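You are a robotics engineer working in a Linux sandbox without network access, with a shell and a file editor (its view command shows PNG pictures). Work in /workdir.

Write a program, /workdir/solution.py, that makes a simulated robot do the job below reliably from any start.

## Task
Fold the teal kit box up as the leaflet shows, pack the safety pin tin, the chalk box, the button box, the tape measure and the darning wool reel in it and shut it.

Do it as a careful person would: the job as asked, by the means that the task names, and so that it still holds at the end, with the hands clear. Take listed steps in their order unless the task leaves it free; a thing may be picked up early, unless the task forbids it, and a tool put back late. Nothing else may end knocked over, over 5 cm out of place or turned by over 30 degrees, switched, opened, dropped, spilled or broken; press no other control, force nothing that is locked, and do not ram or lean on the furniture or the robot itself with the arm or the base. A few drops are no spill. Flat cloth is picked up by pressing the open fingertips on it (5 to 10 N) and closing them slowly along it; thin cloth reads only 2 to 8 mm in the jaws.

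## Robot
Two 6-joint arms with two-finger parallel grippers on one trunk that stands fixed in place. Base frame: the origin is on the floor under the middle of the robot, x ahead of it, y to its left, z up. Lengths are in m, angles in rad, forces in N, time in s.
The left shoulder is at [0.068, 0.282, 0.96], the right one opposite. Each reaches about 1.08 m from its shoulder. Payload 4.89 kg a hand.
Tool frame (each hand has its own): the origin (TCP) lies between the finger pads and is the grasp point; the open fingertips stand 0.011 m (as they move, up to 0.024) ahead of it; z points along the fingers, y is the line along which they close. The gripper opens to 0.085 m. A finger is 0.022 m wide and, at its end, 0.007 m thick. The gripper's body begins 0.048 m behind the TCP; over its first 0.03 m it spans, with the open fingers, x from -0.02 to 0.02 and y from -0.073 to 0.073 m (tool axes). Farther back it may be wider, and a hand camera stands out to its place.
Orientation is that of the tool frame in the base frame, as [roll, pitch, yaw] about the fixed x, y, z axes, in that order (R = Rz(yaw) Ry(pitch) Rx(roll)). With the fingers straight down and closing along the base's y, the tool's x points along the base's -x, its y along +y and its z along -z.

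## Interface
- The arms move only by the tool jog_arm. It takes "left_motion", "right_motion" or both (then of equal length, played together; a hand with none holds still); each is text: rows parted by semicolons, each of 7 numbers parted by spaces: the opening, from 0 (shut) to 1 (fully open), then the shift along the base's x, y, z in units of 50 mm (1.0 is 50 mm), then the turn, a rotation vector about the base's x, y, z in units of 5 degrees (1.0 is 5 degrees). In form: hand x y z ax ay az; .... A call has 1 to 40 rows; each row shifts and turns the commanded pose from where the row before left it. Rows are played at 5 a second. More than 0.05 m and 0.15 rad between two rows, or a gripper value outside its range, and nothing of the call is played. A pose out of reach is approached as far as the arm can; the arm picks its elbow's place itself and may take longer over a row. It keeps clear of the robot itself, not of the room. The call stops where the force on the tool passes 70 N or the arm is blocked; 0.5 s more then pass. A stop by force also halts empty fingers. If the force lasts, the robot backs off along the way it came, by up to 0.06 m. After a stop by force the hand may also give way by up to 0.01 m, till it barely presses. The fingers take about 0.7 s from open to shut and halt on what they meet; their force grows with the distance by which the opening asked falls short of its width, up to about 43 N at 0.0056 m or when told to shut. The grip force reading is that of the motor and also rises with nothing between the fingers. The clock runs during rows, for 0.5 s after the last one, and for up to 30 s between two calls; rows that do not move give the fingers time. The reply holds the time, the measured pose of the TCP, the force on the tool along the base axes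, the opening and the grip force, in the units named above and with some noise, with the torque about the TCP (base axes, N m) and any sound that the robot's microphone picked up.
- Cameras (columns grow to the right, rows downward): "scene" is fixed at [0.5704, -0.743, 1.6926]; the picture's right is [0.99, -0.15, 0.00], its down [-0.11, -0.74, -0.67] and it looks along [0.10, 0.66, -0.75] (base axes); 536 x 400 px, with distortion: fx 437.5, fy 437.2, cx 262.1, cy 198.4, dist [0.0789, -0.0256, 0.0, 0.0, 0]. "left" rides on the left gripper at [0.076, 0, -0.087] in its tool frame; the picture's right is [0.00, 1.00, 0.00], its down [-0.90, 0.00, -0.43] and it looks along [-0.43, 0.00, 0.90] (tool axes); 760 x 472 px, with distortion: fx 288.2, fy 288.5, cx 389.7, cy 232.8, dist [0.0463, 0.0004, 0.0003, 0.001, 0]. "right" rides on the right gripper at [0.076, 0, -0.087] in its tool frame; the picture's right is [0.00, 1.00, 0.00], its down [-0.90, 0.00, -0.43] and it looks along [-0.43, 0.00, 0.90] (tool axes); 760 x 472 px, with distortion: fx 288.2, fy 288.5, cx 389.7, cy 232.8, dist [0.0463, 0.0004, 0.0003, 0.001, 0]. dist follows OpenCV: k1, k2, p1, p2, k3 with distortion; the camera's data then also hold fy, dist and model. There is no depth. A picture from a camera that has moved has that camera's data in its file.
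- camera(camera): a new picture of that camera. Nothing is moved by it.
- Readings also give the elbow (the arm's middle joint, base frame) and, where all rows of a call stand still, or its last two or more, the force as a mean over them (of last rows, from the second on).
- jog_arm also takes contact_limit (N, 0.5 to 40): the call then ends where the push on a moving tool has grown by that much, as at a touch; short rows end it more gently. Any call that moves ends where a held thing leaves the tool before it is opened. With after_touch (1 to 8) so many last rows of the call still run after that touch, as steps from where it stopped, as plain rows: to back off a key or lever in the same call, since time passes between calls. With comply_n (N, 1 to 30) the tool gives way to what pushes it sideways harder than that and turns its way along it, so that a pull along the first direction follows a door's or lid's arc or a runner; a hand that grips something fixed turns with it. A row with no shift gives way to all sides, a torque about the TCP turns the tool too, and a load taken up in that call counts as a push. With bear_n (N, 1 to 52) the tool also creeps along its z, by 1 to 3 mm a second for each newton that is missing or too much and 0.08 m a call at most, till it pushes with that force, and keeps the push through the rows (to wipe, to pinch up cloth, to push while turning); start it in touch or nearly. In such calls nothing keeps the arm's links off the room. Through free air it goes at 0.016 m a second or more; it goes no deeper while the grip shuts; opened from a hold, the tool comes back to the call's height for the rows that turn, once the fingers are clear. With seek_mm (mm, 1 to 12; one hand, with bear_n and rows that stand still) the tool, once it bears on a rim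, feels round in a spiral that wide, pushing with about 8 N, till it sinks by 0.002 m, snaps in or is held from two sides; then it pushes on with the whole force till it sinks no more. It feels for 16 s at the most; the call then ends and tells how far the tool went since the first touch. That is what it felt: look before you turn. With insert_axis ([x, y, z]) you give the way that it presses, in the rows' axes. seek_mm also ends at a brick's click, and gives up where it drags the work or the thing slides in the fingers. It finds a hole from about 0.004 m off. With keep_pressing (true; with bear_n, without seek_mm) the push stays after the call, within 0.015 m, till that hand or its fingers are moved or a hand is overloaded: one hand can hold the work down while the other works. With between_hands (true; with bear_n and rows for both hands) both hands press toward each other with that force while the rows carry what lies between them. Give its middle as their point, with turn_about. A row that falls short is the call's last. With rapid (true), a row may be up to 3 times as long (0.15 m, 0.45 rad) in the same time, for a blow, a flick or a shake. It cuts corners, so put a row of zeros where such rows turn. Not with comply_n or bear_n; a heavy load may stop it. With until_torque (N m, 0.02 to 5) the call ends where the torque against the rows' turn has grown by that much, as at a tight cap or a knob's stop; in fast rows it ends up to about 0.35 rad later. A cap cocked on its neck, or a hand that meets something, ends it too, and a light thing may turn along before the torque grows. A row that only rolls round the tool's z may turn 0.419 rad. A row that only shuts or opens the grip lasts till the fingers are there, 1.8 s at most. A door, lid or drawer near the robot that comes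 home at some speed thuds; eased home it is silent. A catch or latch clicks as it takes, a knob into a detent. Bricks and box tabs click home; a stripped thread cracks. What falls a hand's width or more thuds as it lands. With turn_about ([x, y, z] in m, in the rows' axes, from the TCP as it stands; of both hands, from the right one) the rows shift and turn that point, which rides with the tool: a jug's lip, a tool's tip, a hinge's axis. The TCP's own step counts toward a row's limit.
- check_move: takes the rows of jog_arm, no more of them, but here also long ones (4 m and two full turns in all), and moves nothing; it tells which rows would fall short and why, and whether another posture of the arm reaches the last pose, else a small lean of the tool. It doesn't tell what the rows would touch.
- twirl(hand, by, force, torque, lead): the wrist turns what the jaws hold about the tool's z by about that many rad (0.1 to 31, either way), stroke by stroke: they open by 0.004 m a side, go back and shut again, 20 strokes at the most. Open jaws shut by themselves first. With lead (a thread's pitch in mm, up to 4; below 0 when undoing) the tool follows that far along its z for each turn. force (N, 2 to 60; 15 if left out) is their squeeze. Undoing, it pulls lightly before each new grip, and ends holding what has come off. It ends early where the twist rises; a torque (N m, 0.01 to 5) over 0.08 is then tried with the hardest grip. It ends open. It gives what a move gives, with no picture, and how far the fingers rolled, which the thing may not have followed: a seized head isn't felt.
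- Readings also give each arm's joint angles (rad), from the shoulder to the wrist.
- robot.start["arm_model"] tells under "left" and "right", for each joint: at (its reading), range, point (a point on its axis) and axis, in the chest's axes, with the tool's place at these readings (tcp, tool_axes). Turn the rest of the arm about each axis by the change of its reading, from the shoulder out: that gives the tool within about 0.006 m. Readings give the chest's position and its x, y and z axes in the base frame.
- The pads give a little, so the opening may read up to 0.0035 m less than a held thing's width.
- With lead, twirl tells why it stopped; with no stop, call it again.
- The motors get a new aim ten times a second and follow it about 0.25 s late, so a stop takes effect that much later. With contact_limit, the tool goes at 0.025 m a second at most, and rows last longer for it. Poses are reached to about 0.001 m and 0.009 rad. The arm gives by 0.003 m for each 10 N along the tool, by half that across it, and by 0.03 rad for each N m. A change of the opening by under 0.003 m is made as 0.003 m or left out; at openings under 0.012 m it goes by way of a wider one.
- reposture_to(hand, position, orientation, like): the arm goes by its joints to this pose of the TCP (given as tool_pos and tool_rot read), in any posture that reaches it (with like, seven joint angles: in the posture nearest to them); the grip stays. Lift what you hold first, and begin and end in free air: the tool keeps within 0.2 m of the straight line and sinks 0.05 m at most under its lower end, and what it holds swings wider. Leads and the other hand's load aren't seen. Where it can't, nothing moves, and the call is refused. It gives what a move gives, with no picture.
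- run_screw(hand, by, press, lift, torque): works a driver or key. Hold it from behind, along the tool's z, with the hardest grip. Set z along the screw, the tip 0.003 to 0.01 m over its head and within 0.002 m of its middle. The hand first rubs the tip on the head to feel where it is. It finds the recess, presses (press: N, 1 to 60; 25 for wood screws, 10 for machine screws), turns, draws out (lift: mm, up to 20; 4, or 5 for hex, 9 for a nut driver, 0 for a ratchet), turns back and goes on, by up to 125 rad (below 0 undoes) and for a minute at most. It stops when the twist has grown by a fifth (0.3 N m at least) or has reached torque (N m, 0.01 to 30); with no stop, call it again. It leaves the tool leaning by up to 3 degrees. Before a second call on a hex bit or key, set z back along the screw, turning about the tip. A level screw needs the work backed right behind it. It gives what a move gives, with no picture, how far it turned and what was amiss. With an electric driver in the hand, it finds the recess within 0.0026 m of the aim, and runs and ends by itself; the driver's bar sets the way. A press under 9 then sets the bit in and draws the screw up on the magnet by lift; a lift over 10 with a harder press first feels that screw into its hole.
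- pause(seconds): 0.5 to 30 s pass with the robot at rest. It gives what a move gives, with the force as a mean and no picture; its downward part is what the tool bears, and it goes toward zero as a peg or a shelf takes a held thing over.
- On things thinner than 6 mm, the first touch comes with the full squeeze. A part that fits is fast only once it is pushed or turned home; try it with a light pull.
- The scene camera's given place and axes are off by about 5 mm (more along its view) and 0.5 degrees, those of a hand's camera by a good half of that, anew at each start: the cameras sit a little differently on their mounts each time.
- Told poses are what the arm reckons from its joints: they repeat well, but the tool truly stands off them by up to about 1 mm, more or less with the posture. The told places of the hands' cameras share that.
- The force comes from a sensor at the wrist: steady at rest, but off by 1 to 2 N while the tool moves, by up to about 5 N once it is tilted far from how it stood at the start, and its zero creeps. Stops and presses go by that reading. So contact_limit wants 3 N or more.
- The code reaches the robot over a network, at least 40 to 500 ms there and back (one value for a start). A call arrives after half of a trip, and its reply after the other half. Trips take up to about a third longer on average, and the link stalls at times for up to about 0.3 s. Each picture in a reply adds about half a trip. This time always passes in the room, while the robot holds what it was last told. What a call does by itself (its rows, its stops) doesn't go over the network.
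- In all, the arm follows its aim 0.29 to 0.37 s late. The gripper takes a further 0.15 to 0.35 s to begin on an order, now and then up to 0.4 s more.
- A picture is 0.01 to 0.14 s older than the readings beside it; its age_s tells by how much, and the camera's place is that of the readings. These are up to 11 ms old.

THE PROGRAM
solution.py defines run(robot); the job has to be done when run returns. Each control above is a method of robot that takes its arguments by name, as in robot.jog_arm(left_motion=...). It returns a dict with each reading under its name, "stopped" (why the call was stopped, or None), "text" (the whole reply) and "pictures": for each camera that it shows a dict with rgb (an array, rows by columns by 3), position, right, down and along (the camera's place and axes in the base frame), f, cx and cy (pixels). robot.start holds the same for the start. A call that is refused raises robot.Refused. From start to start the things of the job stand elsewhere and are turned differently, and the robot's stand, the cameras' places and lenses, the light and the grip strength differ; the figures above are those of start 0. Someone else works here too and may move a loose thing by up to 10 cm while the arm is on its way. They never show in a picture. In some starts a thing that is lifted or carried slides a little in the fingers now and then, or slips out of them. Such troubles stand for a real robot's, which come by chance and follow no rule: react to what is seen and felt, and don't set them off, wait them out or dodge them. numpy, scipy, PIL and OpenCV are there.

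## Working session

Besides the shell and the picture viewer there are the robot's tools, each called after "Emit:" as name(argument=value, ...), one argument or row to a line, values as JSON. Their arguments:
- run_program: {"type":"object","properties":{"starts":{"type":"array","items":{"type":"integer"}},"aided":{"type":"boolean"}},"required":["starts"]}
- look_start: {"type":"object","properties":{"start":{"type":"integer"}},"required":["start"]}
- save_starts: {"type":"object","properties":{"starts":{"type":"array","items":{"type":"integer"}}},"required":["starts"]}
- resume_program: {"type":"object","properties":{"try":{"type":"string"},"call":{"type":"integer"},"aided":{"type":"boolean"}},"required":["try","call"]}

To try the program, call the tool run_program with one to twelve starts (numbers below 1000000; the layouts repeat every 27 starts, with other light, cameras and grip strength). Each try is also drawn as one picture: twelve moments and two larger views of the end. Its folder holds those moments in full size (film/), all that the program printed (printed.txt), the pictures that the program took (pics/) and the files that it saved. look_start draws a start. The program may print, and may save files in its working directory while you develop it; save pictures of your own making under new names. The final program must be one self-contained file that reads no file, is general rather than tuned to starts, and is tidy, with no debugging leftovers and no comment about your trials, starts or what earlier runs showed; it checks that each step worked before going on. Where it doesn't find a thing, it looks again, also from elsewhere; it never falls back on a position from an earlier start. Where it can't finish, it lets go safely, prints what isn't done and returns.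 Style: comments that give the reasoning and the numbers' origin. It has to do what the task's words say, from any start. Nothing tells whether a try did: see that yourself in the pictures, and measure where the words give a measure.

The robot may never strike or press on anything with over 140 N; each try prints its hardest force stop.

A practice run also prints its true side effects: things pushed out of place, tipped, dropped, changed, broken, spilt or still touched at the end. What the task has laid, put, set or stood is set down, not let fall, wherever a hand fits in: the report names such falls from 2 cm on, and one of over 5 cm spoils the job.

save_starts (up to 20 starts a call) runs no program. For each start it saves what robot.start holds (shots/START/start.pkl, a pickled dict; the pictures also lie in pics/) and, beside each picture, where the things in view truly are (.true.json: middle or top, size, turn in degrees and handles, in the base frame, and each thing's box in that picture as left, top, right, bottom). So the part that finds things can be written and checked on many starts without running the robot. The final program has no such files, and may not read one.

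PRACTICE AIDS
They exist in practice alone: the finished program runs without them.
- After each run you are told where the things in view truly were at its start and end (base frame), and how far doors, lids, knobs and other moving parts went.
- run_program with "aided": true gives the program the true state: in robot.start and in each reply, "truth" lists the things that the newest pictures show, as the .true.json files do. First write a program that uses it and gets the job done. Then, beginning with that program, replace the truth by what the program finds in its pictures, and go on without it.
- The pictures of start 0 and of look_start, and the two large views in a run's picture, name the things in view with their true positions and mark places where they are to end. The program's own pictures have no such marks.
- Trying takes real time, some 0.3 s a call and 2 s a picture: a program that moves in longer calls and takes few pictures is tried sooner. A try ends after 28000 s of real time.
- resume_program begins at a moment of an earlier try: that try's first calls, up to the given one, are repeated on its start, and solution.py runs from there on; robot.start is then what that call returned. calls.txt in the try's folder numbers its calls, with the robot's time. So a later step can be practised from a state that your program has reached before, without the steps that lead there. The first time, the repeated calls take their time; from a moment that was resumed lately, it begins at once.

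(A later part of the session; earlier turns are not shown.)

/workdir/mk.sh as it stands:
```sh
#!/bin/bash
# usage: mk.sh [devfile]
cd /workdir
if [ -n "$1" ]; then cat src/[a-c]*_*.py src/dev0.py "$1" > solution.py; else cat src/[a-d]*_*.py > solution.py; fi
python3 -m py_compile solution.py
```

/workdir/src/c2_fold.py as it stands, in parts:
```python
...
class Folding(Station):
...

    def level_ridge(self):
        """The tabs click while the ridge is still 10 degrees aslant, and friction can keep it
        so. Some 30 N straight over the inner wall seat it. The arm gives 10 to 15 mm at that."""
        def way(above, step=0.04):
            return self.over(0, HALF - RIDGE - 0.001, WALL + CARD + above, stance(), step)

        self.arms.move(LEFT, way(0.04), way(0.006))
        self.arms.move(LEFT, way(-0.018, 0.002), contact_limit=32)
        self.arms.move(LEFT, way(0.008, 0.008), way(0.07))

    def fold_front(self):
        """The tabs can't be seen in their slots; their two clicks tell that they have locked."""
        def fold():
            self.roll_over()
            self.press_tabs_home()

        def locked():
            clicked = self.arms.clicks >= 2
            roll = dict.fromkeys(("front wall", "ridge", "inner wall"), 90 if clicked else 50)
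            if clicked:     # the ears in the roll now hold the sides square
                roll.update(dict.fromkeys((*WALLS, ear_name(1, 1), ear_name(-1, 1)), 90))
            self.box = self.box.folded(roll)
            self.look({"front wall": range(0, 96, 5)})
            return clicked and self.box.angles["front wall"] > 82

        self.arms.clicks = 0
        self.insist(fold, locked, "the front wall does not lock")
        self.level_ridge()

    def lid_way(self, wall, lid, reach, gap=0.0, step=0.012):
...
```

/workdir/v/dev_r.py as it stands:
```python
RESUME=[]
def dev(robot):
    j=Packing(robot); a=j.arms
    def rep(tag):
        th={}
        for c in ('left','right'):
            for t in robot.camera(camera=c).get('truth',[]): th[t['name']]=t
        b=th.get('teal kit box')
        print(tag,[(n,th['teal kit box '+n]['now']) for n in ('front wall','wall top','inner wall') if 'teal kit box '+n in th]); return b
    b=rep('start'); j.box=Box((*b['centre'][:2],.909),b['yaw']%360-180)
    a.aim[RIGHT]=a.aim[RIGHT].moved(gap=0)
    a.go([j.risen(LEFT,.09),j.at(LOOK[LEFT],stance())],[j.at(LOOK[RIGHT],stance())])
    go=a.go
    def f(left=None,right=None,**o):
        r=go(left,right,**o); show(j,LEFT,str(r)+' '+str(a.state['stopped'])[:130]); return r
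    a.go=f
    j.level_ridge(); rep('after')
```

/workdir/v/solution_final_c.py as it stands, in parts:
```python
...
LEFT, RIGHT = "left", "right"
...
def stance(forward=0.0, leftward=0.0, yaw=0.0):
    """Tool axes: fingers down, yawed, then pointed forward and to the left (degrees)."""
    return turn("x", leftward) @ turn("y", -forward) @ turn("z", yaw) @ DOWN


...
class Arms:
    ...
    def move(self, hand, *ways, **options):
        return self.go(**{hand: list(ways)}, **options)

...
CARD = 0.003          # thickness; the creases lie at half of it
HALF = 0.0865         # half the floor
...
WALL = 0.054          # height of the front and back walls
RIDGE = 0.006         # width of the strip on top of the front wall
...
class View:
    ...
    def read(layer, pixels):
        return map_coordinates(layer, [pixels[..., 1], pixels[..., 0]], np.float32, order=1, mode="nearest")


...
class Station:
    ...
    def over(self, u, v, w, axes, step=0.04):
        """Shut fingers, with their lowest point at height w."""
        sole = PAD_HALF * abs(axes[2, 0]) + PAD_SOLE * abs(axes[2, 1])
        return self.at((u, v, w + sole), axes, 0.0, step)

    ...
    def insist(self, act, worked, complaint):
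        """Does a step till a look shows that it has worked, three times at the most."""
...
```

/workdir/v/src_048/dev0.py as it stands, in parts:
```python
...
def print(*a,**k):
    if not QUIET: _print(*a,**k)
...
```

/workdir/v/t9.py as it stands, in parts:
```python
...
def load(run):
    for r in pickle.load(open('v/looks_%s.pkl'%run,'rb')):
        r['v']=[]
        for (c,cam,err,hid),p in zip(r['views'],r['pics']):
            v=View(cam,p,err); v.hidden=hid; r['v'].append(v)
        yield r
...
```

Emit:
resume_program(
  try="054_start219",
  call=97,
  aided=true,
)

```text
start 219: the program ran to its end; ended at 263 s after 8 calls; force stops 0; side effects: none; picture: runs/058_start219/film.png
truly, at the start (base frame, m): teal kit box middle [0.765, 0.081, 0.91], turned 180.0 degrees; safety pin tin middle [0.765, 0.375, 0.918], turned -86.0 degrees; teal kit box inside top [0.765, 0.08, 0.912], turned 180.0 degrees; chalk box middle [0.68, 0.375, 0.917], turned -93.0 degrees; button box middle [0.72, -0.355, 0.918], turned -85.0 degrees; tape measure middle [0.85, 0.375, 0.918], turned -90.0 degrees; darning wool reel middle [0.82, -0.355, 0.919], turned -90.0 degrees; teal kit box right lid wing middle [0.662, -0.143, 0.91], turned to 0.0 degrees (shut 90.0, open 0.0); teal kit box right back ear middle [0.652, -0.031, 0.91], turned to 0.0 degrees (shut 90.0, open 0.0); teal kit box right front ear middle [0.652, 0.194, 0.91], turned to -0.0 degrees (shut 90.0, open 0.0); teal kit box lid middle [0.765, -0.14, 0.91], turned to 0.0 degrees (shut 90.0, open 0.0); teal kit box lid flap middle [0.765, -0.243, 0.91], turned to 0.0 degrees (shut 90.0, open 0.0); teal kit box back wall middle [0.765, -0.032, 0.91], turned to -0.0 degrees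 (shut 90.0, open 0.0); teal kit box right side middle [0.652, 0.081, 0.91], turned to -0.0 degrees (shut 90.0, open 0.0); black project board middle [0.765, 0.01, 0.904], turned -90.0 degrees; teal kit box inner wall middle [0.765, 0.254, 0.91], turned to -0.0 degrees (shut 90.0, open 0.0)
truly, at the end (base frame, m): teal kit box middle [0.721, 0.083, 0.911], turned -180.0 degrees; safety pin tin middle [0.766, 0.375, 0.918], turned -86.0 degrees; teal kit box inside top [0.721, 0.081, 0.912], turned -180.0 degrees; chalk box middle [0.681, 0.375, 0.917], turned -93.0 degrees; button box middle [0.721, -0.355, 0.918], turned -85.0 degrees; tape measure middle [0.851, 0.375, 0.918], turned -90.0 degrees; darning wool reel middle [0.821, -0.355, 0.919], turned -90.0 degrees; teal kit box wall top middle [0.721, 0.166, 0.964], turned to 88.9 degrees (shut 90.0, open 0.0); teal kit box inner wall middle [0.721, 0.162, 0.937], turned to 90.3 degrees (shut 90.0, open 0.0); teal kit box front wall middle [0.721, 0.169, 0.937], turned to 89.5 degrees (shut 90.0, open 0.0); teal kit box right front ear middle [0.663, 0.166, 0.937], turned to 89.6 degrees (shut 90.0, open 0.0); teal kit box left front ear middle [0.778, 0.166, 0.937], turned to 89.6 degrees (shut 90.0, open 0.0); teal kit box right back ear middle [0.664, -0.004, 0.937], turned to 84.8 degrees (shut 90.0, open 0.0); teal kit box lid middle [0.723, -0.139, 0.91], turned to 0.0 degrees (shut 90.0, open 0.0); teal kit box back wall middle [0.722, -0.031, 0.911], turned to -0.0 degrees (shut 90.0, open 0.0); teal kit box right side middle [0.634, 0.082, 0.937], turned to 89.2 degrees (shut 90.0, open 0.0)
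truly, parts that move: teal kit box right lid wing turns from 90 (shut) to 0 (open) degrees: 0 at the start, 0 to 0 on the way, 0 at the end; teal kit box right back ear turns from 90 (shut) to 0 (open) degrees: 0 at the start, 0 to 84.8 on the way, 84.8 at the end; teal kit box right front ear turns from 90 (shut) to 0 (open) degrees: -0 at the start, -0 to 89.6 on the way, 89.6 at the end; teal kit box lid turns from 90 (shut) to 0 (open) degrees: 0 at the start, 0 to 0 on the way, 0 at the end; teal kit box lid flap turns from 90 (shut) to 0 (open) degrees: 0 at the start, 0 to 0 on the way, 0 at the end; teal kit box back wall turns from 90 (shut) to 0 (open) degrees: -0 at the start, -0 to -0 on the way, -0 at the end; teal kit box right side turns from 90 (shut) to 0 (open) degrees: -0 at the start, -0 to 89.2 on the way, 89.2 at the end; teal kit box inner wall turns from 90 (shut) to 0 (open) degrees: -0 at the start, -0 to 100.7 on the way, 90.3 at the end
start [('front wall', 89.6), ('wall top', 78.4), ('inner wall', 100.7)]
False None l t256 [-0.4 79.8 63.1] e [-0.4  0.3  0.1] F [ 0.5 -0.3  0.2] w 0.0
True stopped in row 12 (left hand): the force on the tool changed by as much as was asked; the commanded pose now lies on the row's lin l t260 [ 0.5 78.9 56.8] e [0. 0. 0.] F [-0.6 -0.4  4.7] w 0.0
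False None l t262 [ -0.7  80.6 125.3] e [-0.7  1.1 -1.7] F [ 0.  -0.5 -0.2] w 0.0
after [('front wall', 89.5), ('wall top', 88.9), ('inner wall', 90.3)]
== call 8 end
```

Emit:
resume_program(
  try="057_start8",
  call=93,
  aided=true,
)

```text
start 8: the program ran to its end; ended at 251 s after 8 calls; force stops 0; side effects: none; picture: runs/059_start8/film.png
truly, at the start (base frame, m): teal kit box middle [0.765, 0.082, 0.91], turned 180.0 degrees; safety pin tin middle [0.765, 0.375, 0.918], turned -86.0 degrees; teal kit box inside top [0.765, 0.08, 0.912], turned 180.0 degrees; chalk box middle [0.68, 0.375, 0.917], turned -93.0 degrees; button box middle [0.72, -0.355, 0.918], turned -85.0 degrees; tape measure middle [0.85, 0.375, 0.918], turned -90.0 degrees; darning wool reel middle [0.82, -0.355, 0.919], turned -90.0 degrees; teal kit box right back ear middle [0.652, -0.031, 0.91], turned to 0.0 degrees (shut 90.0, open 0.0); teal kit box right lid wing middle [0.662, -0.143, 0.91], turned to 0.0 degrees (shut 90.0, open 0.0); teal kit box right side middle [0.652, 0.082, 0.91], turned to -0.0 degrees (shut 90.0, open 0.0); teal kit box right front ear middle [0.652, 0.194, 0.91], turned to -0.0 degrees (shut 90.0, open 0.0); teal kit box lid middle [0.765, -0.14, 0.91], turned to 0.0 degrees (shut 90.0, open 0.0); teal kit box back wall middle [0.765, -0.032, 0.91], turned to -0.0 degrees (shut 90.0, open 0.0); black project board middle [0.765, 0.01, 0.904], turned -90.0 degrees; teal kit box lid flap middle [0.765, -0.243, 0.91], turned to 0.0 degrees (shut 90.0, open 0.0); teal kit box inner wall middle [0.765, 0.254, 0.91], turned to -0.0 degrees (shut 90.0, open 0.0)
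truly, at the end (base frame, m): teal kit box middle [0.722, 0.079, 0.911], turned -179.0 degrees; safety pin tin middle [0.766, 0.375, 0.918], turned -86.0 degrees; teal kit box inside top [0.722, 0.078, 0.912], turned -179.0 degrees; chalk box middle [0.681, 0.375, 0.917], turned -93.0 degrees; button box middle [0.721, -0.355, 0.918], turned -85.0 degrees; tape measure middle [0.851, 0.375, 0.918], turned -90.0 degrees; darning wool reel middle [0.821, -0.355, 0.919], turned -90.0 degrees; teal kit box wall top middle [0.721, 0.163, 0.963], turned to 95.0 degrees (shut 90.0, open 0.0); teal kit box front wall middle [0.721, 0.166, 0.937], turned to 89.5 degrees (shut 90.0, open 0.0); teal kit box inner wall middle [0.721, 0.159, 0.937], turned to 84.2 degrees (shut 90.0, open 0.0); teal kit box right front ear middle [0.664, 0.162, 0.937], turned to 89.6 degrees (shut 90.0, open 0.0); teal kit box right back ear middle [0.666, -0.007, 0.937], turned to 84.5 degrees (shut 90.0, open 0.0); teal kit box lid middle [0.725, -0.142, 0.91], turned to 0.1 degrees (shut 90.0, open 0.0); teal kit box back wall middle [0.724, -0.034, 0.911], turned to -0.1 degrees (shut 90.0, open 0.0); teal kit box right side middle [0.636, 0.078, 0.937], turned to 89.9 degrees (shut 90.0, open 0.0); teal kit box left side middle [0.809, 0.08, 0.937], turned to 89.8 degrees (shut 90.0, open 0.0)
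truly, parts that move: teal kit box right back ear turns from 90 (shut) to 0 (open) degrees: 0 at the start, -47.1 to 146 on the way, 84.5 at the end; teal kit box right lid wing turns from 90 (shut) to 0 (open) degrees: 0 at the start, 0 to 0 on the way, 0 at the end; teal kit box right side turns from 90 (shut) to 0 (open) degrees: -0 at the start, -0 to 151.7 on the way, 89.9 at the end; teal kit box right front ear turns from 90 (shut) to 0 (open) degrees: -0 at the start, -47.1 to 147.4 on the way, 89.6 at the end; teal kit box lid turns from 90 (shut) to 0 (open) degrees: 0 at the start, 0 to 0.1 on the way, 0.1 at the end; teal kit box back wall turns from 90 (shut) to 0 (open) degrees: -0 at the start, -0.1 to -0 on the way, -0.1 at the end; teal kit box lid flap turns from 90 (shut) to 0 (open) degrees: 0 at the start, 0 to 0 on the way, 0 at the end; teal kit box inner wall turns from 90 (shut) to 0 (open) degrees: -0 at the start, -0 to 106.7 on the way, 84.2 at the end
start [('front wall', 89.5), ('wall top', 93.7), ('inner wall', 85.5)]
False None l t245 [ 0.  79.5 63.5] e [0.  0.  0.5] F [-0.3 -0.1  0.9] w 0.0
True stopped in row 12 (left hand): the force on the tool changed by as much as was asked; the commanded pose now lies on the row's lin l t248 [ 0.5 78.6 56.3] e [0. 0. 0.] F [-2.  -0.4  5.1] w 0.0
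False None l t250 [  0.2  80.3 125.5] e [ 0.2  0.8 -1.5] F [-0.5 -0.5  0. ] w 0.0
after [('front wall', 89.5), ('wall top', 95.0), ('inner wall', 84.2)]
== call 8 end
```

```bash
cd /workdir && python3 - <<'E'
import pickle,numpy as np
for s,rng in (('059_start8',range(0,9)),('058_start219',range(0,9)),('057_start8',range(90,97)),('057_start326',range(92,100)),('057_start2',range(92,100))):
    L=pickle.load(open(f'/workdir/runs/{s}/log.pkl','rb'))
    print(s,' '.join('%d%s:%s'%(i,L[i][0][0],next((str(t['centre'][:2]) for t in L[i][2].get('truth',[]) if t['name']=='teal kit box'),'-')) for i in rng))
L=pickle.load(open('/workdir/runs/059_start8/log.pkl','rb'))
for i in (3,4,5,6): print(i,L[i][2]['left_tool_pos'],L[i][2]['stopped'])
E
```

```text
059_start8 0s:[0.722, 0.079] 1c:[0.722, 0.079] 2c:[0.722, 0.079] 3j:[0.722, 0.079] 4j:[0.722, 0.079] 5j:[0.722, 0.079] 6j:[0.722, 0.079] 7c:[0.722, 0.079] 8c:[0.722, 0.079]
058_start219 0s:[0.721, 0.083] 1c:[0.721, 0.083] 2c:[0.721, 0.083] 3j:[0.721, 0.083] 4j:[0.721, 0.083] 5j:[0.721, 0.083] 6j:[0.721, 0.083] 7c:[0.721, 0.083] 8c:[0.721, 0.083]
057_start8 90j:[0.722, 0.079] 91j:[0.722, 0.079] 92j:[0.722, 0.079] 93j:[0.722, 0.079] 94c:[0.722, 0.079] 95c:[0.722, 0.079] 96j:[0.722, 0.082]
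057_start326 92j:[0.723, 0.132] 93j:[0.723, 0.132] 94c:[0.723, 0.132] 95c:[0.723, 0.132] 96j:[0.723, 0.132] 97p:[0.723, 0.132] 98j:[0.723, 0.132] 99j:[0.723, 0.132]
057_start2 92j:[0.725, 0.132] 93j:[0.725, 0.132] 94c:[0.725, 0.132] 95c:[0.725, 0.132] 96j:[0.725, 0.131] 97p:[0.725, 0.131] 98j:[0.725, 0.131] 99j:[0.725, 0.131]
3 [0.7, 0.2188, 1.0619] None
4 [0.7205, 0.1584, 0.9955] None
5 [0.721, 0.1575, 0.9883] stopped in row 12 (left hand): the force on the tool changed by as much as was asked; the commanded pose now lies on the row's line, as far along as the tool got
6 [0.7208, 0.1594, 1.0575] None
```

```bash
cd /workdir && python3 - <<'E'
p='src/c2_fold.py'
s=open(p).read()
old=s[s.index('    def level_ridge(self):'):s.index('    def fold_front(self):')]
new='''    def level_ridge(self):
        """The tabs click while the ridge is still 10 degrees aslant, and friction can keep it
        so. Some 30 N seat it, at which the arm gives by 15 mm. The pads' long side lies across
        the ridge, so that they can't slide off it."""
        def way(above, step=0.04):
            return self.over(0, HALF - RIDGE / 2, WALL + CARD + above, stance(0, 0, -90), step)

        self.arms.move(LEFT, way(0.04), way(0.006))
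        self.arms.move(LEFT, way(-0.02, 0.002), contact_limit=32)
        self.arms.move(LEFT, way(0.008, 0.008), way(0.07))

'''
s=s.replace(old,new)
old='''        self.insist(fold, locked, "the front wall does not lock")
        self.level_ridge()
'''
new='''        for step in (fold, self.level_ridge):
            self.insist(step, locked, "the front wall does not lock")
'''
assert old in s
open(p,'w').write(s.replace(old,new))
E
./mk.sh v/dev_r.py
```

```text
(no output)
```

Emit:
resume_program(
  try="054_start219",
  call=97,
  aided=true,
)

```text
start 219: the program ran to its end; ended at 264 s after 8 calls; force stops 0; side effects: none; picture: runs/060_start219/film.png
truly, at the start (base frame, m): teal kit box middle [0.765, 0.081, 0.91], turned 180.0 degrees; safety pin tin middle [0.765, 0.375, 0.918], turned -86.0 degrees; teal kit box inside top [0.765, 0.08, 0.912], turned 180.0 degrees; chalk box middle [0.68, 0.375, 0.917], turned -93.0 degrees; button box middle [0.72, -0.355, 0.918], turned -85.0 degrees; tape measure middle [0.85, 0.375, 0.918], turned -90.0 degrees; darning wool reel middle [0.82, -0.355, 0.919], turned -90.0 degrees; teal kit box right lid wing middle [0.662, -0.143, 0.91], turned to 0.0 degrees (shut 90.0, open 0.0); teal kit box right back ear middle [0.652, -0.031, 0.91], turned to 0.0 degrees (shut 90.0, open 0.0); teal kit box right front ear middle [0.652, 0.194, 0.91], turned to -0.0 degrees (shut 90.0, open 0.0); teal kit box lid middle [0.765, -0.14, 0.91], turned to 0.0 degrees (shut 90.0, open 0.0); teal kit box lid flap middle [0.765, -0.243, 0.91], turned to 0.0 degrees (shut 90.0, open 0.0); teal kit box back wall middle [0.765, -0.032, 0.91], turned to -0.0 degrees (shut 90.0, open 0.0); teal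 kit box right side middle [0.652, 0.081, 0.91], turned to -0.0 degrees (shut 90.0, open 0.0); black project board middle [0.765, 0.01, 0.904], turned -90.0 degrees; teal kit box inner wall middle [0.765, 0.254, 0.91], turned to -0.0 degrees (shut 90.0, open 0.0)
truly, at the end (base frame, m): teal kit box middle [0.721, 0.083, 0.911], turned -180.0 degrees; safety pin tin middle [0.766, 0.375, 0.918], turned -86.0 degrees; teal kit box inside top [0.721, 0.081, 0.912], turned -180.0 degrees; chalk box middle [0.681, 0.375, 0.917], turned -93.0 degrees; button box middle [0.721, -0.355, 0.918], turned -85.0 degrees; tape measure middle [0.851, 0.375, 0.918], turned -90.0 degrees; darning wool reel middle [0.821, -0.355, 0.919], turned -90.0 degrees; teal kit box wall top middle [0.721, 0.166, 0.964], turned to 85.0 degrees (shut 90.0, open 0.0); teal kit box inner wall middle [0.721, 0.162, 0.938], turned to 94.2 degrees (shut 90.0, open 0.0); teal kit box front wall middle [0.721, 0.169, 0.937], turned to 89.5 degrees (shut 90.0, open 0.0); teal kit box right front ear middle [0.663, 0.166, 0.937], turned to 89.6 degrees (shut 90.0, open 0.0); teal kit box left front ear middle [0.778, 0.166, 0.937], turned to 89.6 degrees (shut 90.0, open 0.0); teal kit box right back ear middle [0.664, -0.004, 0.938], turned to 84.8 degrees (shut 90.0, open 0.0); teal kit box lid middle [0.723, -0.139, 0.91], turned to 0.0 degrees (shut 90.0, open 0.0); teal kit box back wall middle [0.722, -0.031, 0.911], turned to -0.0 degrees (shut 90.0, open 0.0); teal kit box left back ear middle [0.78, -0.003, 0.938], turned to 83.9 degrees (shut 90.0, open 0.0)
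truly, parts that move: teal kit box right lid wing turns from 90 (shut) to 0 (open) degrees: 0 at the start, 0 to 0 on the way, 0 at the end; teal kit box right back ear turns from 90 (shut) to 0 (open) degrees: 0 at the start, 0 to 84.8 on the way, 84.8 at the end; teal kit box right front ear turns from 90 (shut) to 0 (open) degrees: -0 at the start, -0 to 89.6 on the way, 89.6 at the end; teal kit box lid turns from 90 (shut) to 0 (open) degrees: 0 at the start, 0 to 0 on the way, 0 at the end; teal kit box lid flap turns from 90 (shut) to 0 (open) degrees: 0 at the start, 0 to 0 on the way, 0 at the end; teal kit box back wall turns from 90 (shut) to 0 (open) degrees: -0 at the start, -0 to -0 on the way, -0 at the end; teal kit box right side turns from 90 (shut) to 0 (open) degrees: -0 at the start, -0 to 89 on the way, 89 at the end; teal kit box inner wall turns from 90 (shut) to 0 (open) degrees: -0 at the start, -0 to 100.7 on the way, 94.2 at the end
start [('front wall', 89.6), ('wall top', 78.4), ('inner wall', 100.7)]
False None l t258 [ 0.4 83.9 62.3] e [ 0.4  0.4 -0.7] F [ 0.2 -0.8  0.9] w 0.0
True stopped in row 13 (left hand): the force on the tool changed by as much as was asked; the commanded pose now lies on the row's lin l t262 [ 1.  83.  57.2] e [0. 0. 0.] F [-1.  -0.5  4.1] w 0.0
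False None l t263 [ -0.8  84.4 125.6] e [-0.8  0.9 -1.4] F [-0.3  0.5  0. ] w 0.0
after [('front wall', 89.5), ('wall top', 85.0), ('inner wall', 94.2)]
== call 8 end
```

```bash
cd /workdir && python3 - <<'E'
p='src/c2_fold.py'
s=open(p).read()
s=s.replace('''the ridge, so that they can't slide off it."""''','''the ridge, so that they can't slide off it, and slopes 5 degrees to bear on its inner edge."""''')
s=s.replace("WALL + CARD + above, stance(0, 0, -90), step)","WALL + CARD + above, stance(0, 5, -90), step)")
open(p,'w').write(s)
E
grep -n "slopes 5" src/c2_fold.py | awk '{print length}'; ./mk.sh v/dev_r.py
```

```text
106
```

Emit:
resume_program(
  try="054_start219",
  call=97,
  aided=true,
)

```text
start 219: the program ran to its end; ended at 265 s after 8 calls; force stops 0; side effects: none; picture: runs/061_start219/film.png
truly, at the start (base frame, m): teal kit box middle [0.765, 0.081, 0.91], turned 180.0 degrees; safety pin tin middle [0.765, 0.375, 0.918], turned -86.0 degrees; teal kit box inside top [0.765, 0.08, 0.912], turned 180.0 degrees; chalk box middle [0.68, 0.375, 0.917], turned -93.0 degrees; button box middle [0.72, -0.355, 0.918], turned -85.0 degrees; tape measure middle [0.85, 0.375, 0.918], turned -90.0 degrees; darning wool reel middle [0.82, -0.355, 0.919], turned -90.0 degrees; teal kit box right lid wing middle [0.662, -0.143, 0.91], turned to 0.0 degrees (shut 90.0, open 0.0); teal kit box right back ear middle [0.652, -0.031, 0.91], turned to 0.0 degrees (shut 90.0, open 0.0); teal kit box right front ear middle [0.652, 0.194, 0.91], turned to -0.0 degrees (shut 90.0, open 0.0); teal kit box lid middle [0.765, -0.14, 0.91], turned to 0.0 degrees (shut 90.0, open 0.0); teal kit box lid flap middle [0.765, -0.243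, 0.91], turned to 0.0 degrees (shut 90.0, open 0.0); teal kit box back wall middle [0.765, -0.032, 0.91], turned to -0.0 degrees (shut 90.0, open 0.0); teal kit box right side middle [0.652, 0.081, 0.91], turned to -0.0 degrees (shut 90.0, open 0.0); black project board middle [0.765, 0.01, 0.904], turned -90.0 degrees; teal kit box inner wall middle [0.765, 0.254, 0.91], turned to -0.0 degrees (shut 90.0, open 0.0)
truly, at the end (base frame, m): teal kit box middle [0.721, 0.083, 0.911], turned -180.0 degrees; safety pin tin middle [0.766, 0.375, 0.918], turned -86.0 degrees; teal kit box inside top [0.721, 0.081, 0.912], turned -180.0 degrees; chalk box middle [0.681, 0.375, 0.917], turned -93.0 degrees; button box middle [0.721, -0.355, 0.918], turned -85.0 degrees; tape measure middle [0.851, 0.375, 0.918], turned -90.0 degrees; darning wool reel middle [0.821, -0.355, 0.919], turned -90.0 degrees; teal kit box wall top middle [0.721, 0.166, 0.964], turned to 88.9 degrees (shut 90.0, open 0.0); teal kit box inner wall middle [0.721, 0.162, 0.938], turned to 90.4 degrees (shut 90.0, open 0.0); teal kit box front wall middle [0.721, 0.17, 0.937], turned to 89.5 degrees (shut 90.0, open 0.0); teal kit box right front ear middle [0.663, 0.166, 0.937], turned to 89.6 degrees (shut 90.0, open 0.0); teal kit box left front ear middle [0.778, 0.167, 0.937], turned to 89.6 degrees (shut 90.0, open 0.0); teal kit box right back ear middle [0.664, -0.004, 0.937], turned to 84.8 degrees (shut 90.0, open 0.0); teal kit box lid middle [0.723, -0.139, 0.91], turned to 0.1 degrees (shut 90.0, open 0.0); teal kit box back wall middle [0.722, -0.031, 0.911], turned to -0.1 degrees (shut 90.0, open 0.0); teal kit box left back ear middle [0.78, -0.003, 0.937], turned to 83.9 degrees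 (shut 90.0, open 0.0)
truly, parts that move: teal kit box right lid wing turns from 90 (shut) to 0 (open) degrees: 0 at the start, 0 to 0 on the way, 0 at the end; teal kit box right back ear turns from 90 (shut) to 0 (open) degrees: 0 at the start, 0 to 84.8 on the way, 84.8 at the end; teal kit box right front ear turns from 90 (shut) to 0 (open) degrees: -0 at the start, -0 to 89.6 on the way, 89.6 at the end; teal kit box lid turns from 90 (shut) to 0 (open) degrees: 0 at the start, 0 to 0.1 on the way, 0.1 at the end; teal kit box lid flap turns from 90 (shut) to 0 (open) degrees: 0 at the start, 0 to 0 on the way, 0 at the end; teal kit box back wall turns from 90 (shut) to 0 (open) degrees: -0 at the start, -0.1 to -0 on the way, -0.1 at the end; teal kit box right side turns from 90 (shut) to 0 (open) degrees: -0 at the start, -0 to 89.2 on the way, 89.2 at the end; teal kit box inner wall turns from 90 (shut) to 0 (open) degrees: -0 at the start, -0 to 100.7 on the way, 90.4 at the end
start [('front wall', 89.6), ('wall top', 78.4), ('inner wall', 100.7)]
False None l t258 [-0.4 83.9 64.1] e [-0.4  0.4  0.2] F [-0.1 -1.   0.2] w 0.0
True stopped in row 13 (left hand): the force on the tool changed by as much as was asked; the commanded pose now lies on the row's lin l t262 [ 0.8 82.5 57. ] e [0. 0. 0.] F [ 0.9 -2.1  4.3] w 0.0
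False None l t264 [ -0.4  84.1 126.7] e [-0.4  0.6 -1.2] F [-1.  -0.4 -0.4] w 0.0
after [('front wall', 89.5), ('wall top', 88.9), ('inner wall', 90.4)]
== call 8 end
```

```bash
cd /workdir && ./mk.sh && cp solution.py v/solution_final_d.py && md5sum solution.py && diff solution.py v/solution_final_c.py | grep -c '^[<>]' && awk 'length>120' solution.py | wc -l && python3 -m pyflakes solution.py 2>&1 | head
```

```text
d075203df65e367a5bfaec513d9985a2  solution.py
21
0
python3.13: No module named pyflakes
```

Emit:
run_program(
  starts=[405,407,408,410,413,416,418,421,423,426,429,431],
)

```text
start 405: the program ran to its end; ended at 690 s after 335 calls; force stops 0; side effects: none; picture: runs/062_start405/film.png
truly, at the start (base frame, m): teal kit box middle [0.715, 0.031, 0.91], turned 180.0 degrees; safety pin tin middle [0.715, 0.325, 0.918], turned -86.0 degrees; teal kit box inside top [0.715, 0.03, 0.912], turned 180.0 degrees; chalk box middle [0.63, 0.325, 0.917], turned -93.0 degrees; button box middle [0.67, -0.405, 0.918], turned -85.0 degrees; tape measure middle [0.8, 0.325, 0.918], turned -90.0 degrees; darning wool reel middle [0.77, -0.405, 0.919], turned -90.0 degrees; teal kit box right lid wing middle [0.612, -0.193, 0.91], turned to 0.0 degrees (shut 90.0, open 0.0); teal kit box right back ear middle [0.602, -0.081, 0.91], turned to 0.0 degrees (shut 90.0, open 0.0); teal kit box right front ear middle [0.602, 0.144, 0.91], turned to -0.0 degrees (shut 90.0, open 0.0); teal kit box lid flap middle [0.715, -0.293, 0.91], turned to 0.0 degrees (shut 90.0, open 0.0); teal kit box lid middle [0.715, -0.19, 0.91], turned to 0.0 degrees (shut 90.0, open 0.0); teal kit box inner wall middle [0.715, 0.204, 0.91], turned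 to -0.0 degrees (shut 90.0, open 0.0); teal kit box wall top middle [0.715, 0.175, 0.91], turned to -0.0 degrees (shut 90.0, open 0.0); teal kit box back wall middle [0.715, -0.082, 0.91], turned to -0.0 degrees (shut 90.0, open 0.0); teal kit box front wall middle [0.715, 0.145, 0.91], turned to -0.0 degrees (shut 90.0, open 0.0)
truly, at the end (base frame, m): teal kit box middle [0.679, 0.031, 0.91], turned -179.0 degrees; teal kit box wall top middle [0.677, 0.115, 0.963], turned to 94.4 degrees (shut 90.0, open 0.0); teal kit box front wall middle [0.677, 0.118, 0.937], turned to 89.5 degrees (shut 90.0, open 0.0); teal kit box right front ear middle [0.62, 0.114, 0.937], turned to 89.6 degrees (shut 90.0, open 0.0); teal kit box lid flap middle [0.677, 0.107, 0.941], turned to 87.6 degrees (shut 90.0, open 0.0); teal kit box inner wall middle [0.677, 0.111, 0.937], turned to 84.8 degrees (shut 90.0, open 0.0); teal kit box back wall middle [0.681, -0.056, 0.937], turned to 88.0 degrees (shut 90.0, open 0.0); teal kit box lid middle [0.679, 0.024, 0.963], turned to 92.2 degrees (shut 90.0, open 0.0); teal kit box right back ear middle [0.623, -0.053, 0.937], turned to 89.5 degrees (shut 90.0, open 0.0); teal kit box right lid wing middle [0.596, 0.026, 0.943], turned to 88.0 degrees (shut 90.0, open 0.0); teal kit box right side middle [0.592, 0.03, 0.937], turned to 89.8 degrees (shut 90.0, open 0.0); teal kit box left lid wing middle [0.762, 0.029, 0.943], turned to 88.0 degrees (shut 90.0, open 0.0); teal kit box left side middle [0.766, 0.033, 0.937], turned to 89.8 degrees (shut 90.0, open 0.0); black project board middle [0.717, -0.04, 0.904], turned -90.0 degrees; leaflet middle [1.014, -0.013, 1.037], turned -81.0 degrees; clothes brush middle [0.91, 0.46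, 0.918], turned -176.0 degrees
truly, parts that move: teal kit box right lid wing turns from 90 (shut) to 0 (open) degrees: 0 at the start, 0 to 146.8 on the way, 88 at the end; teal kit box right back ear turns from 90 (shut) to 0 (open) degrees: 0 at the start, -49.7 to 145.5 on the way, 89.5 at the end; teal kit box right front ear turns from 90 (shut) to 0 (open) degrees: -0 at the start, -49.8 to 147.7 on the way, 89.6 at the end; teal kit box lid flap turns from 90 (shut) to 0 (open) degrees: 0 at the start, 0 to 106.8 on the way, 87.6 at the end; teal kit box lid turns from 90 (shut) to 0 (open) degrees: 0 at the start, -0.1 to 92.2 on the way, 92.2 at the end; teal kit box inner wall turns from 90 (shut) to 0 (open) degrees: -0 at the start, -0 to 108.6 on the way, 84.8 at the end; teal kit box wall top turns from 90 (shut) to 0 (open) degrees: -0 at the start, -0 to 98 on the way, 94.4 at the end; teal kit box back wall turns from 90 (shut) to 0 (open) degrees: -0 at the start, -0.1 to 90.5 on the way, 88 at the end
The box is folded, packed and shut.

start 407: the program ran to its end; ended at 637 s after 334 calls; force stops 0; side effects: none; picture: runs/062_start407/film.png
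truly, at the start (base frame, m): teal kit box middle [0.765, 0.132, 0.91], turned 180.0 degrees; safety pin tin middle [0.765, 0.425, 0.918], turned -86.0 degrees; teal kit box inside top [0.765, 0.13, 0.912], turned 180.0 degrees; chalk box middle [0.68, 0.425, 0.917], turned -93.0 degrees; button box middle [0.72, -0.305, 0.918], turned -85.0 degrees; tape measure middle [0.85, 0.425, 0.918], turned -90.0 degrees; darning wool reel middle [0.82, -0.305, 0.919], turned -90.0 degrees; teal kit box right front ear middle [0.652, 0.244, 0.91], turned to -0.0 degrees (shut 90.0, open 0.0); teal kit box right side middle [0.652, 0.132, 0.91], turned to -0.0 degrees (shut 90.0, open 0.0); teal kit box right lid wing middle [0.662, -0.093, 0.91], turned to 0.0 degrees (shut 90.0, open 0.0); teal kit box right back ear middle [0.652, 0.019, 0.91], turned to 0.0 degrees (shut 90.0, open 0.0); teal kit box inner wall middle [0.765, 0.304, 0.91], turned to -0.0 degrees (shut 90.0, open 0.0); teal kit box wall top middle [0.765, 0.275, 0.91], turned to -0.0 degrees (shut 90.0, open 0.0); teal kit box front wall middle [0.765, 0.245, 0.91], turned to -0.0 degrees (shut 90.0, open 0.0); teal kit box lid flap middle [0.765, -0.193, 0.91], turned to 0.0 degrees (shut 90.0, open 0.0); teal kit box lid middle [0.765, -0.09, 0.91], turned to 0.0 degrees (shut 90.0, open 0.0)
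truly, at the end (base frame, m): teal kit box middle [0.728, 0.133, 0.91], turned -178.0 degrees; teal kit box wall top middle [0.726, 0.216, 0.963], turned to 94.6 degrees (shut 90.0, open 0.0); teal kit box front wall middle [0.726, 0.22, 0.937], turned to 89.5 degrees (shut 90.0, open 0.0); teal kit box right front ear middle [0.669, 0.215, 0.937], turned to 89.6 degrees (shut 90.0, open 0.0); teal kit box lid flap middle [0.726, 0.208, 0.941], turned to 87.3 degrees (shut 90.0, open 0.0); teal kit box inner wall middle [0.726, 0.212, 0.937], turned to 84.6 degrees (shut 90.0, open 0.0); teal kit box back wall middle [0.731, 0.045, 0.937], turned to 87.7 degrees (shut 90.0, open 0.0); teal kit box lid middle [0.729, 0.126, 0.963], turned to 92.5 degrees (shut 90.0, open 0.0); teal kit box right back ear middle [0.673, 0.048, 0.937], turned to 89.5 degrees (shut 90.0, open 0.0); teal kit box right lid wing middle [0.646, 0.127, 0.943], turned to 88.0 degrees (shut 90.0, open 0.0); teal kit box right side middle [0.642, 0.13, 0.937], turned to 89.8 degrees (shut 90.0, open 0.0); teal kit box left lid wing middle [0.811, 0.131, 0.943], turned to 88.0 degrees (shut 90.0, open 0.0); teal kit box left side middle [0.815, 0.135, 0.937], turned to 89.8 degrees (shut 90.0, open 0.0); black project board middle [0.767, 0.06, 0.904], turned -90.0 degrees; leaflet middle [1.068, 0.09, 1.037], turned -94.0 degrees; clothes brush middle [0.96, 0.56, 0.918], turned -176.0 degrees
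truly, parts that move: teal kit box right front ear turns from 90 (shut) to 0 (open) degrees: -0 at the start, -48.8 to 146.2 on the way, 89.6 at the end; teal kit box right side turns from 90 (shut) to 0 (open) degrees: -0 at the start, -0 to 152.1 on the way, 89.8 at the end; teal kit box right lid wing turns from 90 (shut) to 0 (open) degrees: 0 at the start, 0 to 146.6 on the way, 88 at the end; teal kit box right back ear turns from 90 (shut) to 0 (open) degrees: 0 at the start, -48.7 to 146.2 on the way, 89.5 at the end; teal kit box inner wall turns from 90 (shut) to 0 (open) degrees: -0 at the start, -0 to 109.3 on the way, 84.6 at the end; teal kit box wall top turns from 90 (shut) to 0 (open) degrees: -0 at the start, -0 to 97.6 on the way, 94.6 at the end; teal kit box front wall turns from 90 (shut) to 0 (open) degrees: -0 at the start, -0 to 90.7 on the way, 89.5 at the end; teal kit box lid flap turns from 90 (shut) to 0 (open) degrees: 0 at the start, -0.7 to 106.4 on the way, 87.3 at the end
The box is folded, packed and shut.

start 408: the program ran to its end; ended at 614 s after 335 calls; force stops 0; side effects: none; picture: runs/062_start408/film.png
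truly, at the start (base frame, m): teal kit box middle [0.765, 0.082, 0.91], turned 180.0 degrees; safety pin tin middle [0.765, 0.375, 0.918], turned -86.0 degrees; teal kit box inside top [0.765, 0.08, 0.912], turned 180.0 degrees; chalk box middle [0.68, 0.375, 0.917], turned -93.0 degrees; button box middle [0.72, -0.355, 0.918], turned -85.0 degrees; tape measure middle [0.85, 0.375, 0.918], turned -90.0 degrees; darning wool reel middle [0.82, -0.355, 0.919], turned -90.0 degrees; teal kit box right back ear middle [0.652, -0.031, 0.91], turned to 0.0 degrees (shut 90.0, open 0.0); teal kit box right lid wing middle [0.662, -0.143, 0.91], turned to 0.0 degrees (shut 90.0, open 0.0); teal kit box right side middle [0.652, 0.082, 0.91], turned to -0.0 degrees (shut 90.0, open 0.0); teal kit box lid middle [0.765, -0.14, 0.91], turned to 0.0 degrees (shut 90.0, open 0.0); teal kit box back wall middle [0.765, -0.032, 0.91], turned to -0.0 degrees (shut 90.0, open 0.0); teal kit box right front ear middle [0.652, 0.194, 0.91], turned to -0.0 degrees (shut 90.0, open 0.0); black project board middle [0.765, 0.01, 0.904], turned -90.0 degrees; teal kit box lid flap middle [0.765, -0.243, 0.91], turned to 0.0 degrees (shut 90.0, open 0.0)
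truly, at the end (base frame, m): teal kit box middle [0.726, 0.081, 0.91], turned -180.0 degrees; teal kit box wall top middle [0.726, 0.164, 0.963], turned to 91.0 degrees (shut 90.0, open 0.0); teal kit box front wall middle [0.726, 0.167, 0.937], turned to 89.5 degrees (shut 90.0, open 0.0); teal kit box lid flap middle [0.726, 0.156, 0.941], turned to 87.6 degrees (shut 90.0, open 0.0); teal kit box right front ear middle [0.668, 0.164, 0.937], turned to 89.6 degrees (shut 90.0, open 0.0); teal kit box inner wall middle [0.726, 0.16, 0.937], turned to 88.2 degrees (shut 90.0, open 0.0); teal kit box back wall middle [0.726, -0.007, 0.937], turned to 87.9 degrees (shut 90.0, open 0.0); teal kit box lid middle [0.726, 0.074, 0.963], turned to 92.2 degrees (shut 90.0, open 0.0); teal kit box right back ear middle [0.669, -0.003, 0.937], turned to 89.5 degrees (shut 90.0, open 0.0); teal kit box right lid wing middle [0.643, 0.077, 0.943], turned to 88.0 degrees (shut 90.0, open 0.0); teal kit box right side middle [0.639, 0.08, 0.937], turned to 89.3 degrees (shut 90.0, open 0.0); teal kit box left lid wing middle [0.809, 0.077, 0.943], turned to 88.0 degrees (shut 90.0, open 0.0); teal kit box left side middle [0.813, 0.081, 0.937], turned to 89.3 degrees (shut 90.0, open 0.0); black project board middle [0.767, 0.01, 0.904], turned -90.0 degrees; leaflet middle [1.064, 0.033, 1.037], turned -85.0 degrees; clothes brush middle [0.96, 0.51, 0.918], turned -176.0 degrees
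truly, parts that move: teal kit box right back ear turns from 90 (shut) to 0 (open) degrees: 0 at the start, -51.1 to 146.8 on the way, 89.5 at the end; teal kit box right lid wing turns from 90 (shut) to 0 (open) degrees: 0 at the start, 0 to 147.9 on the way, 88 at the end; teal kit box right side turns from 90 (shut) to 0 (open) degrees: -0 at the start, -0 to 152.8 on the way, 89.3 at the end; teal kit box lid turns from 90 (shut) to 0 (open) degrees: 0 at the start, -0.1 to 92.2 on the way, 92.2 at the end; teal kit box back wall turns from 90 (shut) to 0 (open) degrees: -0 at the start, -0 to 90.5 on the way, 87.9 at the end; teal kit box right front ear turns from 90 (shut) to 0 (open) degrees: -0 at the start, -51.2 to 146.8 on the way, 89.6 at the end; teal kit box lid flap turns from 90 (shut) to 0 (open) degrees: 0 at the start, 0 to 108.1 on the way, 87.6 at the end; teal kit box front wall turns from 90 (shut) to 0 (open) degrees: -0 at the start, -0 to 90.6 on the way, 89.5 at the end
The box is folded, packed and shut.

start 410: the program ran to its end; ended at 599 s after 337 calls; force stops 0; side effects: none; picture: runs/062_start410/film.png
truly, at the start (base frame, m): teal kit box middle [0.765, 0.031, 0.91], turned 180.0 degrees; safety pin tin middle [0.765, 0.325, 0.918], turned -86.0 degrees; teal kit box inside top [0.765, 0.03, 0.912], turned 180.0 degrees; chalk box middle [0.68, 0.325, 0.917], turned -93.0 degrees; button box middle [0.72, -0.405, 0.918], turned -85.0 degrees; tape measure middle [0.85, 0.325, 0.918], turned -90.0 degrees; darning wool reel middle [0.82, -0.405, 0.919], turned -90.0 degrees; teal kit box right front ear middle [0.652, 0.144, 0.91], turned to -0.0 degrees (shut 90.0, open 0.0); teal kit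 box right back ear middle [0.652, -0.081, 0.91], turned to 0.0 degrees (shut 90.0, open 0.0); teal kit box right lid wing middle [0.662, -0.193, 0.91], turned to 0.0 degrees (shut 90.0, open 0.0); teal kit box right side middle [0.652, 0.031, 0.91], turned to -0.0 degrees (shut 90.0, open 0.0); teal kit box inner wall middle [0.765, 0.204, 0.91], turned to -0.0 degrees (shut 90.0, open 0.0); teal kit box wall top middle [0.765, 0.175, 0.91], turned to -0.0 degrees (shut 90.0, open 0.0); teal kit box front wall middle [0.765, 0.145, 0.91], turned to -0.0 degrees (shut 90.0, open 0.0); teal kit box back wall middle [0.765, -0.082, 0.91], turned to -0.0 degrees (shut 90.0, open 0.0); teal kit box lid middle [0.765, -0.19, 0.91], turned to 0.0 degrees (shut 90.0, open 0.0)
truly, at the end (base frame, m): teal kit box middle [0.733, 0.032, 0.91], turned 180.0 degrees; teal kit box wall top middle [0.734, 0.116, 0.964], turned to 89.7 degrees (shut 90.0, open 0.0); teal kit box front wall middle [0.734, 0.119, 0.937], turned to 89.5 degrees (shut 90.0, open 0.0); teal kit box lid flap middle [0.733, 0.108, 0.941], turned to 86.8 degrees (shut 90.0, open 0.0); teal kit box right front ear middle [0.676, 0.116, 0.937], turned to 89.6 degrees (shut 90.0, open 0.0); teal kit box inner wall middle [0.734, 0.112, 0.937], turned to 90.2 degrees (shut 90.0, open 0.0); teal kit box back wall middle [0.733, -0.055, 0.937], turned to 87.7 degrees (shut 90.0, open 0.0); teal kit box lid middle [0.733, 0.025, 0.963], turned to 92.3 degrees (shut 90.0, open 0.0); teal kit box right back ear middle [0.675, -0.051, 0.937], turned to 89.5 degrees (shut 90.0, open 0.0); teal kit box right lid wing middle [0.65, 0.029, 0.943], turned to 87.9 degrees (shut 90.0, open 0.0); teal kit box right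 side middle [0.646, 0.033, 0.937], turned to 89.3 degrees (shut 90.0, open 0.0); teal kit box left lid wing middle [0.816, 0.028, 0.943], turned to 87.9 degrees (shut 90.0, open 0.0); teal kit box left side middle [0.82, 0.032, 0.937], turned to 89.3 degrees (shut 90.0, open 0.0); black project board middle [0.767, -0.041, 0.904], turned -90.0 degrees; leaflet middle [1.068, 0.061, 1.037], turned -97.0 degrees; clothes brush middle [0.96, 0.46, 0.918], turned -176.0 degrees
truly, parts that move: teal kit box right front ear turns from 90 (shut) to 0 (open) degrees: -0 at the start, -52.3 to 145.2 on the way, 89.6 at the end; teal kit box right back ear turns from 90 (shut) to 0 (open) degrees: 0 at the start, -52.3 to 145.1 on the way, 89.5 at the end; teal kit box right lid wing turns from 90 (shut) to 0 (open) degrees: 0 at the start, 0 to 147 on the way, 87.9 at the end; teal kit box right side turns from 90 (shut) to 0 (open) degrees: -0 at the start, -0 to 153.1 on the way, 89.3 at the end; teal kit box inner wall turns from 90 (shut) to 0 (open) degrees: -0 at the start, -0 to 120.6 on the way, 90.2 at the end; teal kit box wall top turns from 90 (shut) to 0 (open) degrees: -0 at the start, -0 to 89.7 on the way, 89.7 at the end; teal kit box front wall turns from 90 (shut) to 0 (open) degrees: -0 at the start, -0 to 90.8 on the way, 89.5 at the end; teal kit box back wall turns from 90 (shut) to 0 (open) degrees: -0 at the start, -0 to 90.5 on the way, 87.7 at the end
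The box is folded, packed and shut.

start 413: the program ran to its end; ended at 637 s after 343 calls; force stops 0; side effects: none; picture: runs/062_start413/film.png
truly, at the start (base frame, m): teal kit box middle [0.765, 0.081, 0.91], turned 180.0 degrees; safety pin tin middle [0.765, 0.375, 0.918], turned -86.0 degrees; teal kit box inside top [0.765, 0.08, 0.912], turned 180.0 degrees; chalk box middle [0.68, 0.375, 0.917], turned -93.0 degrees; button box middle [0.72, -0.355, 0.918], turned -85.0 degrees; tape measure middle [0.85, 0.375, 0.918], turned -90.0 degrees; darning wool reel middle [0.82, -0.355, 0.919], turned -90.0 degrees; teal kit box right front ear middle [0.652, 0.194, 0.91], turned to -0.0 degrees (shut 90.0, open 0.0); teal kit box right lid wing middle [0.662, -0.143, 0.91], turned to 0.0 degrees (shut 90.0, open 0.0); teal kit box right back ear middle [0.652, -0.031, 0.91], turned to 0.0 degrees (shut 90.0, open 0.0); teal kit box right side middle [0.652, 0.081, 0.91], turned to -0.0 degrees (shut 90.0, open 0.0); teal kit box inner wall middle [0.765, 0.254, 0.91], turned to -0.0 degrees (shut 90.0, open 0.0); teal kit box wall top middle [0.765, 0.225, 0.91], turned to -0.0 degrees (shut 90.0, open 0.0); teal kit box front wall middle [0.765, 0.195, 0.91], turned to -0.0 degrees (shut 90.0, open 0.0); teal kit box lid middle [0.765, -0.14, 0.91], turned to 0.0 degrees (shut 90.0, open 0.0)
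truly, at the end (base frame, m): teal kit box middle [0.73, 0.082, 0.91], turned -179.0 degrees; teal kit box wall top middle [0.729, 0.165, 0.964], turned to 90.2 degrees (shut 90.0, open 0.0); teal kit box front wall middle [0.729, 0.168, 0.937], turned to 89.5 degrees (shut 90.0, open 0.0); teal kit box lid flap middle [0.729, 0.157, 0.941], turned to 88.0 degrees (shut 90.0, open 0.0); teal kit box right front ear middle [0.672, 0.164, 0.937], turned to 89.6 degrees (shut 90.0, open 0.0); teal kit box inner wall middle [0.729, 0.161, 0.937], turned to 89.3 degrees (shut 90.0, open 0.0); teal kit box back wall middle [0.732, -0.006, 0.937], turned to 88.5 degrees (shut 90.0, open 0.0); teal kit box lid middle [0.731, 0.075, 0.963], turned to 91.6 degrees (shut 90.0, open 0.0); teal kit box right back ear middle [0.674, -0.003, 0.937], turned to 89.5 degrees (shut 90.0, open 0.0); teal kit box right lid wing middle [0.648, 0.078, 0.943], turned to 87.9 degrees (shut 90.0, open 0.0); teal kit box right side middle [0.644, 0.08, 0.937], turned to 89.3 degrees (shut 90.0, open 0.0); teal kit box left lid wing middle [0.813, 0.08, 0.943], turned to 87.9 degrees (shut 90.0, open 0.0); teal kit box left side middle [0.817, 0.083, 0.937], turned to 89.3 degrees (shut 90.0, open 0.0); black project board middle [0.767, 0.01, 0.904], turned -90.0 degrees; leaflet middle [1.069, 0.098, 1.037], turned -97.0 degrees; clothes brush middle [0.96, 0.51, 0.918], turned -176.0 degrees
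truly, parts that move: teal kit box right front ear turns from 90 (shut) to 0 (open) degrees: -0 at the start, -57.1 to 145.2 on the way, 89.6 at the end; teal kit box right lid wing turns from 90 (shut) to 0 (open) degrees: 0 at the start, 0 to 146.3 on the way, 87.9 at the end; teal kit box right back ear turns from 90 (shut) to 0 (open) degrees: 0 at the start, -57.1 to 145.7 on the way, 89.5 at the end; teal kit box right side turns from 90 (shut) to 0 (open) degrees: -0 at the start, -0 to 154.5 on the way, 89.3 at the end; teal kit box inner wall turns from 90 (shut) to 0 (open) degrees: -0 at the start, -0 to 123.4 on the way, 89.3 at the end; teal kit box wall top turns from 90 (shut) to 0 (open) degrees: -0 at the start, -0 to 90.8 on the way, 90.2 at the end; teal kit box front wall turns from 90 (shut) to 0 (open) degrees: -0 at the start, -0 to 90.6 on the way, 89.5 at the end; teal kit box lid turns from 90 (shut) to 0 (open) degrees: 0 at the start, -0.1 to 91.6 on the way, 91.6 at the end
The box is folded, packed and shut.

start 416: the program ran to its end; ended at 621 s after 336 calls; force stops 0; side effects: none; picture: runs/062_start416/film.png
truly, at the start (base frame, m): teal kit box middle [0.715, 0.031, 0.91], turned 180.0 degrees; safety pin tin middle [0.715, 0.325, 0.918], turned -86.0 degrees; teal kit box inside top [0.715, 0.03, 0.912], turned 180.0 degrees; chalk box middle [0.63, 0.325, 0.917], turned -93.0 degrees; button box middle [0.67, -0.405, 0.918], turned -85.0 degrees; tape measure middle [0.8, 0.325, 0.918], turned -90.0 degrees; darning wool reel middle [0.77, -0.405, 0.919], turned -90.0 degrees; teal kit box right front ear middle [0.602, 0.144, 0.91], turned to -0.0 degrees (shut 90.0, open 0.0); teal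 kit box right lid wing middle [0.612, -0.193, 0.91], turned to 0.0 degrees (shut 90.0, open 0.0); teal kit box right back ear middle [0.602, -0.081, 0.91], turned to 0.0 degrees (shut 90.0, open 0.0); teal kit box inner wall middle [0.715, 0.204, 0.91], turned to -0.0 degrees (shut 90.0, open 0.0); teal kit box wall top middle [0.715, 0.175, 0.91], turned to -0.0 degrees (shut 90.0, open 0.0); teal kit box lid middle [0.715, -0.19, 0.91], turned to 0.0 degrees (shut 90.0, open 0.0); teal kit box right side middle [0.602, 0.031, 0.91], turned to -0.0 degrees (shut 90.0, open 0.0); teal kit box front wall middle [0.715, 0.145, 0.91], turned to -0.0 degrees (shut 90.0, open 0.0); teal kit box back wall middle [0.715, -0.082, 0.91], turned to -0.0 degrees (shut 90.0, open 0.0)
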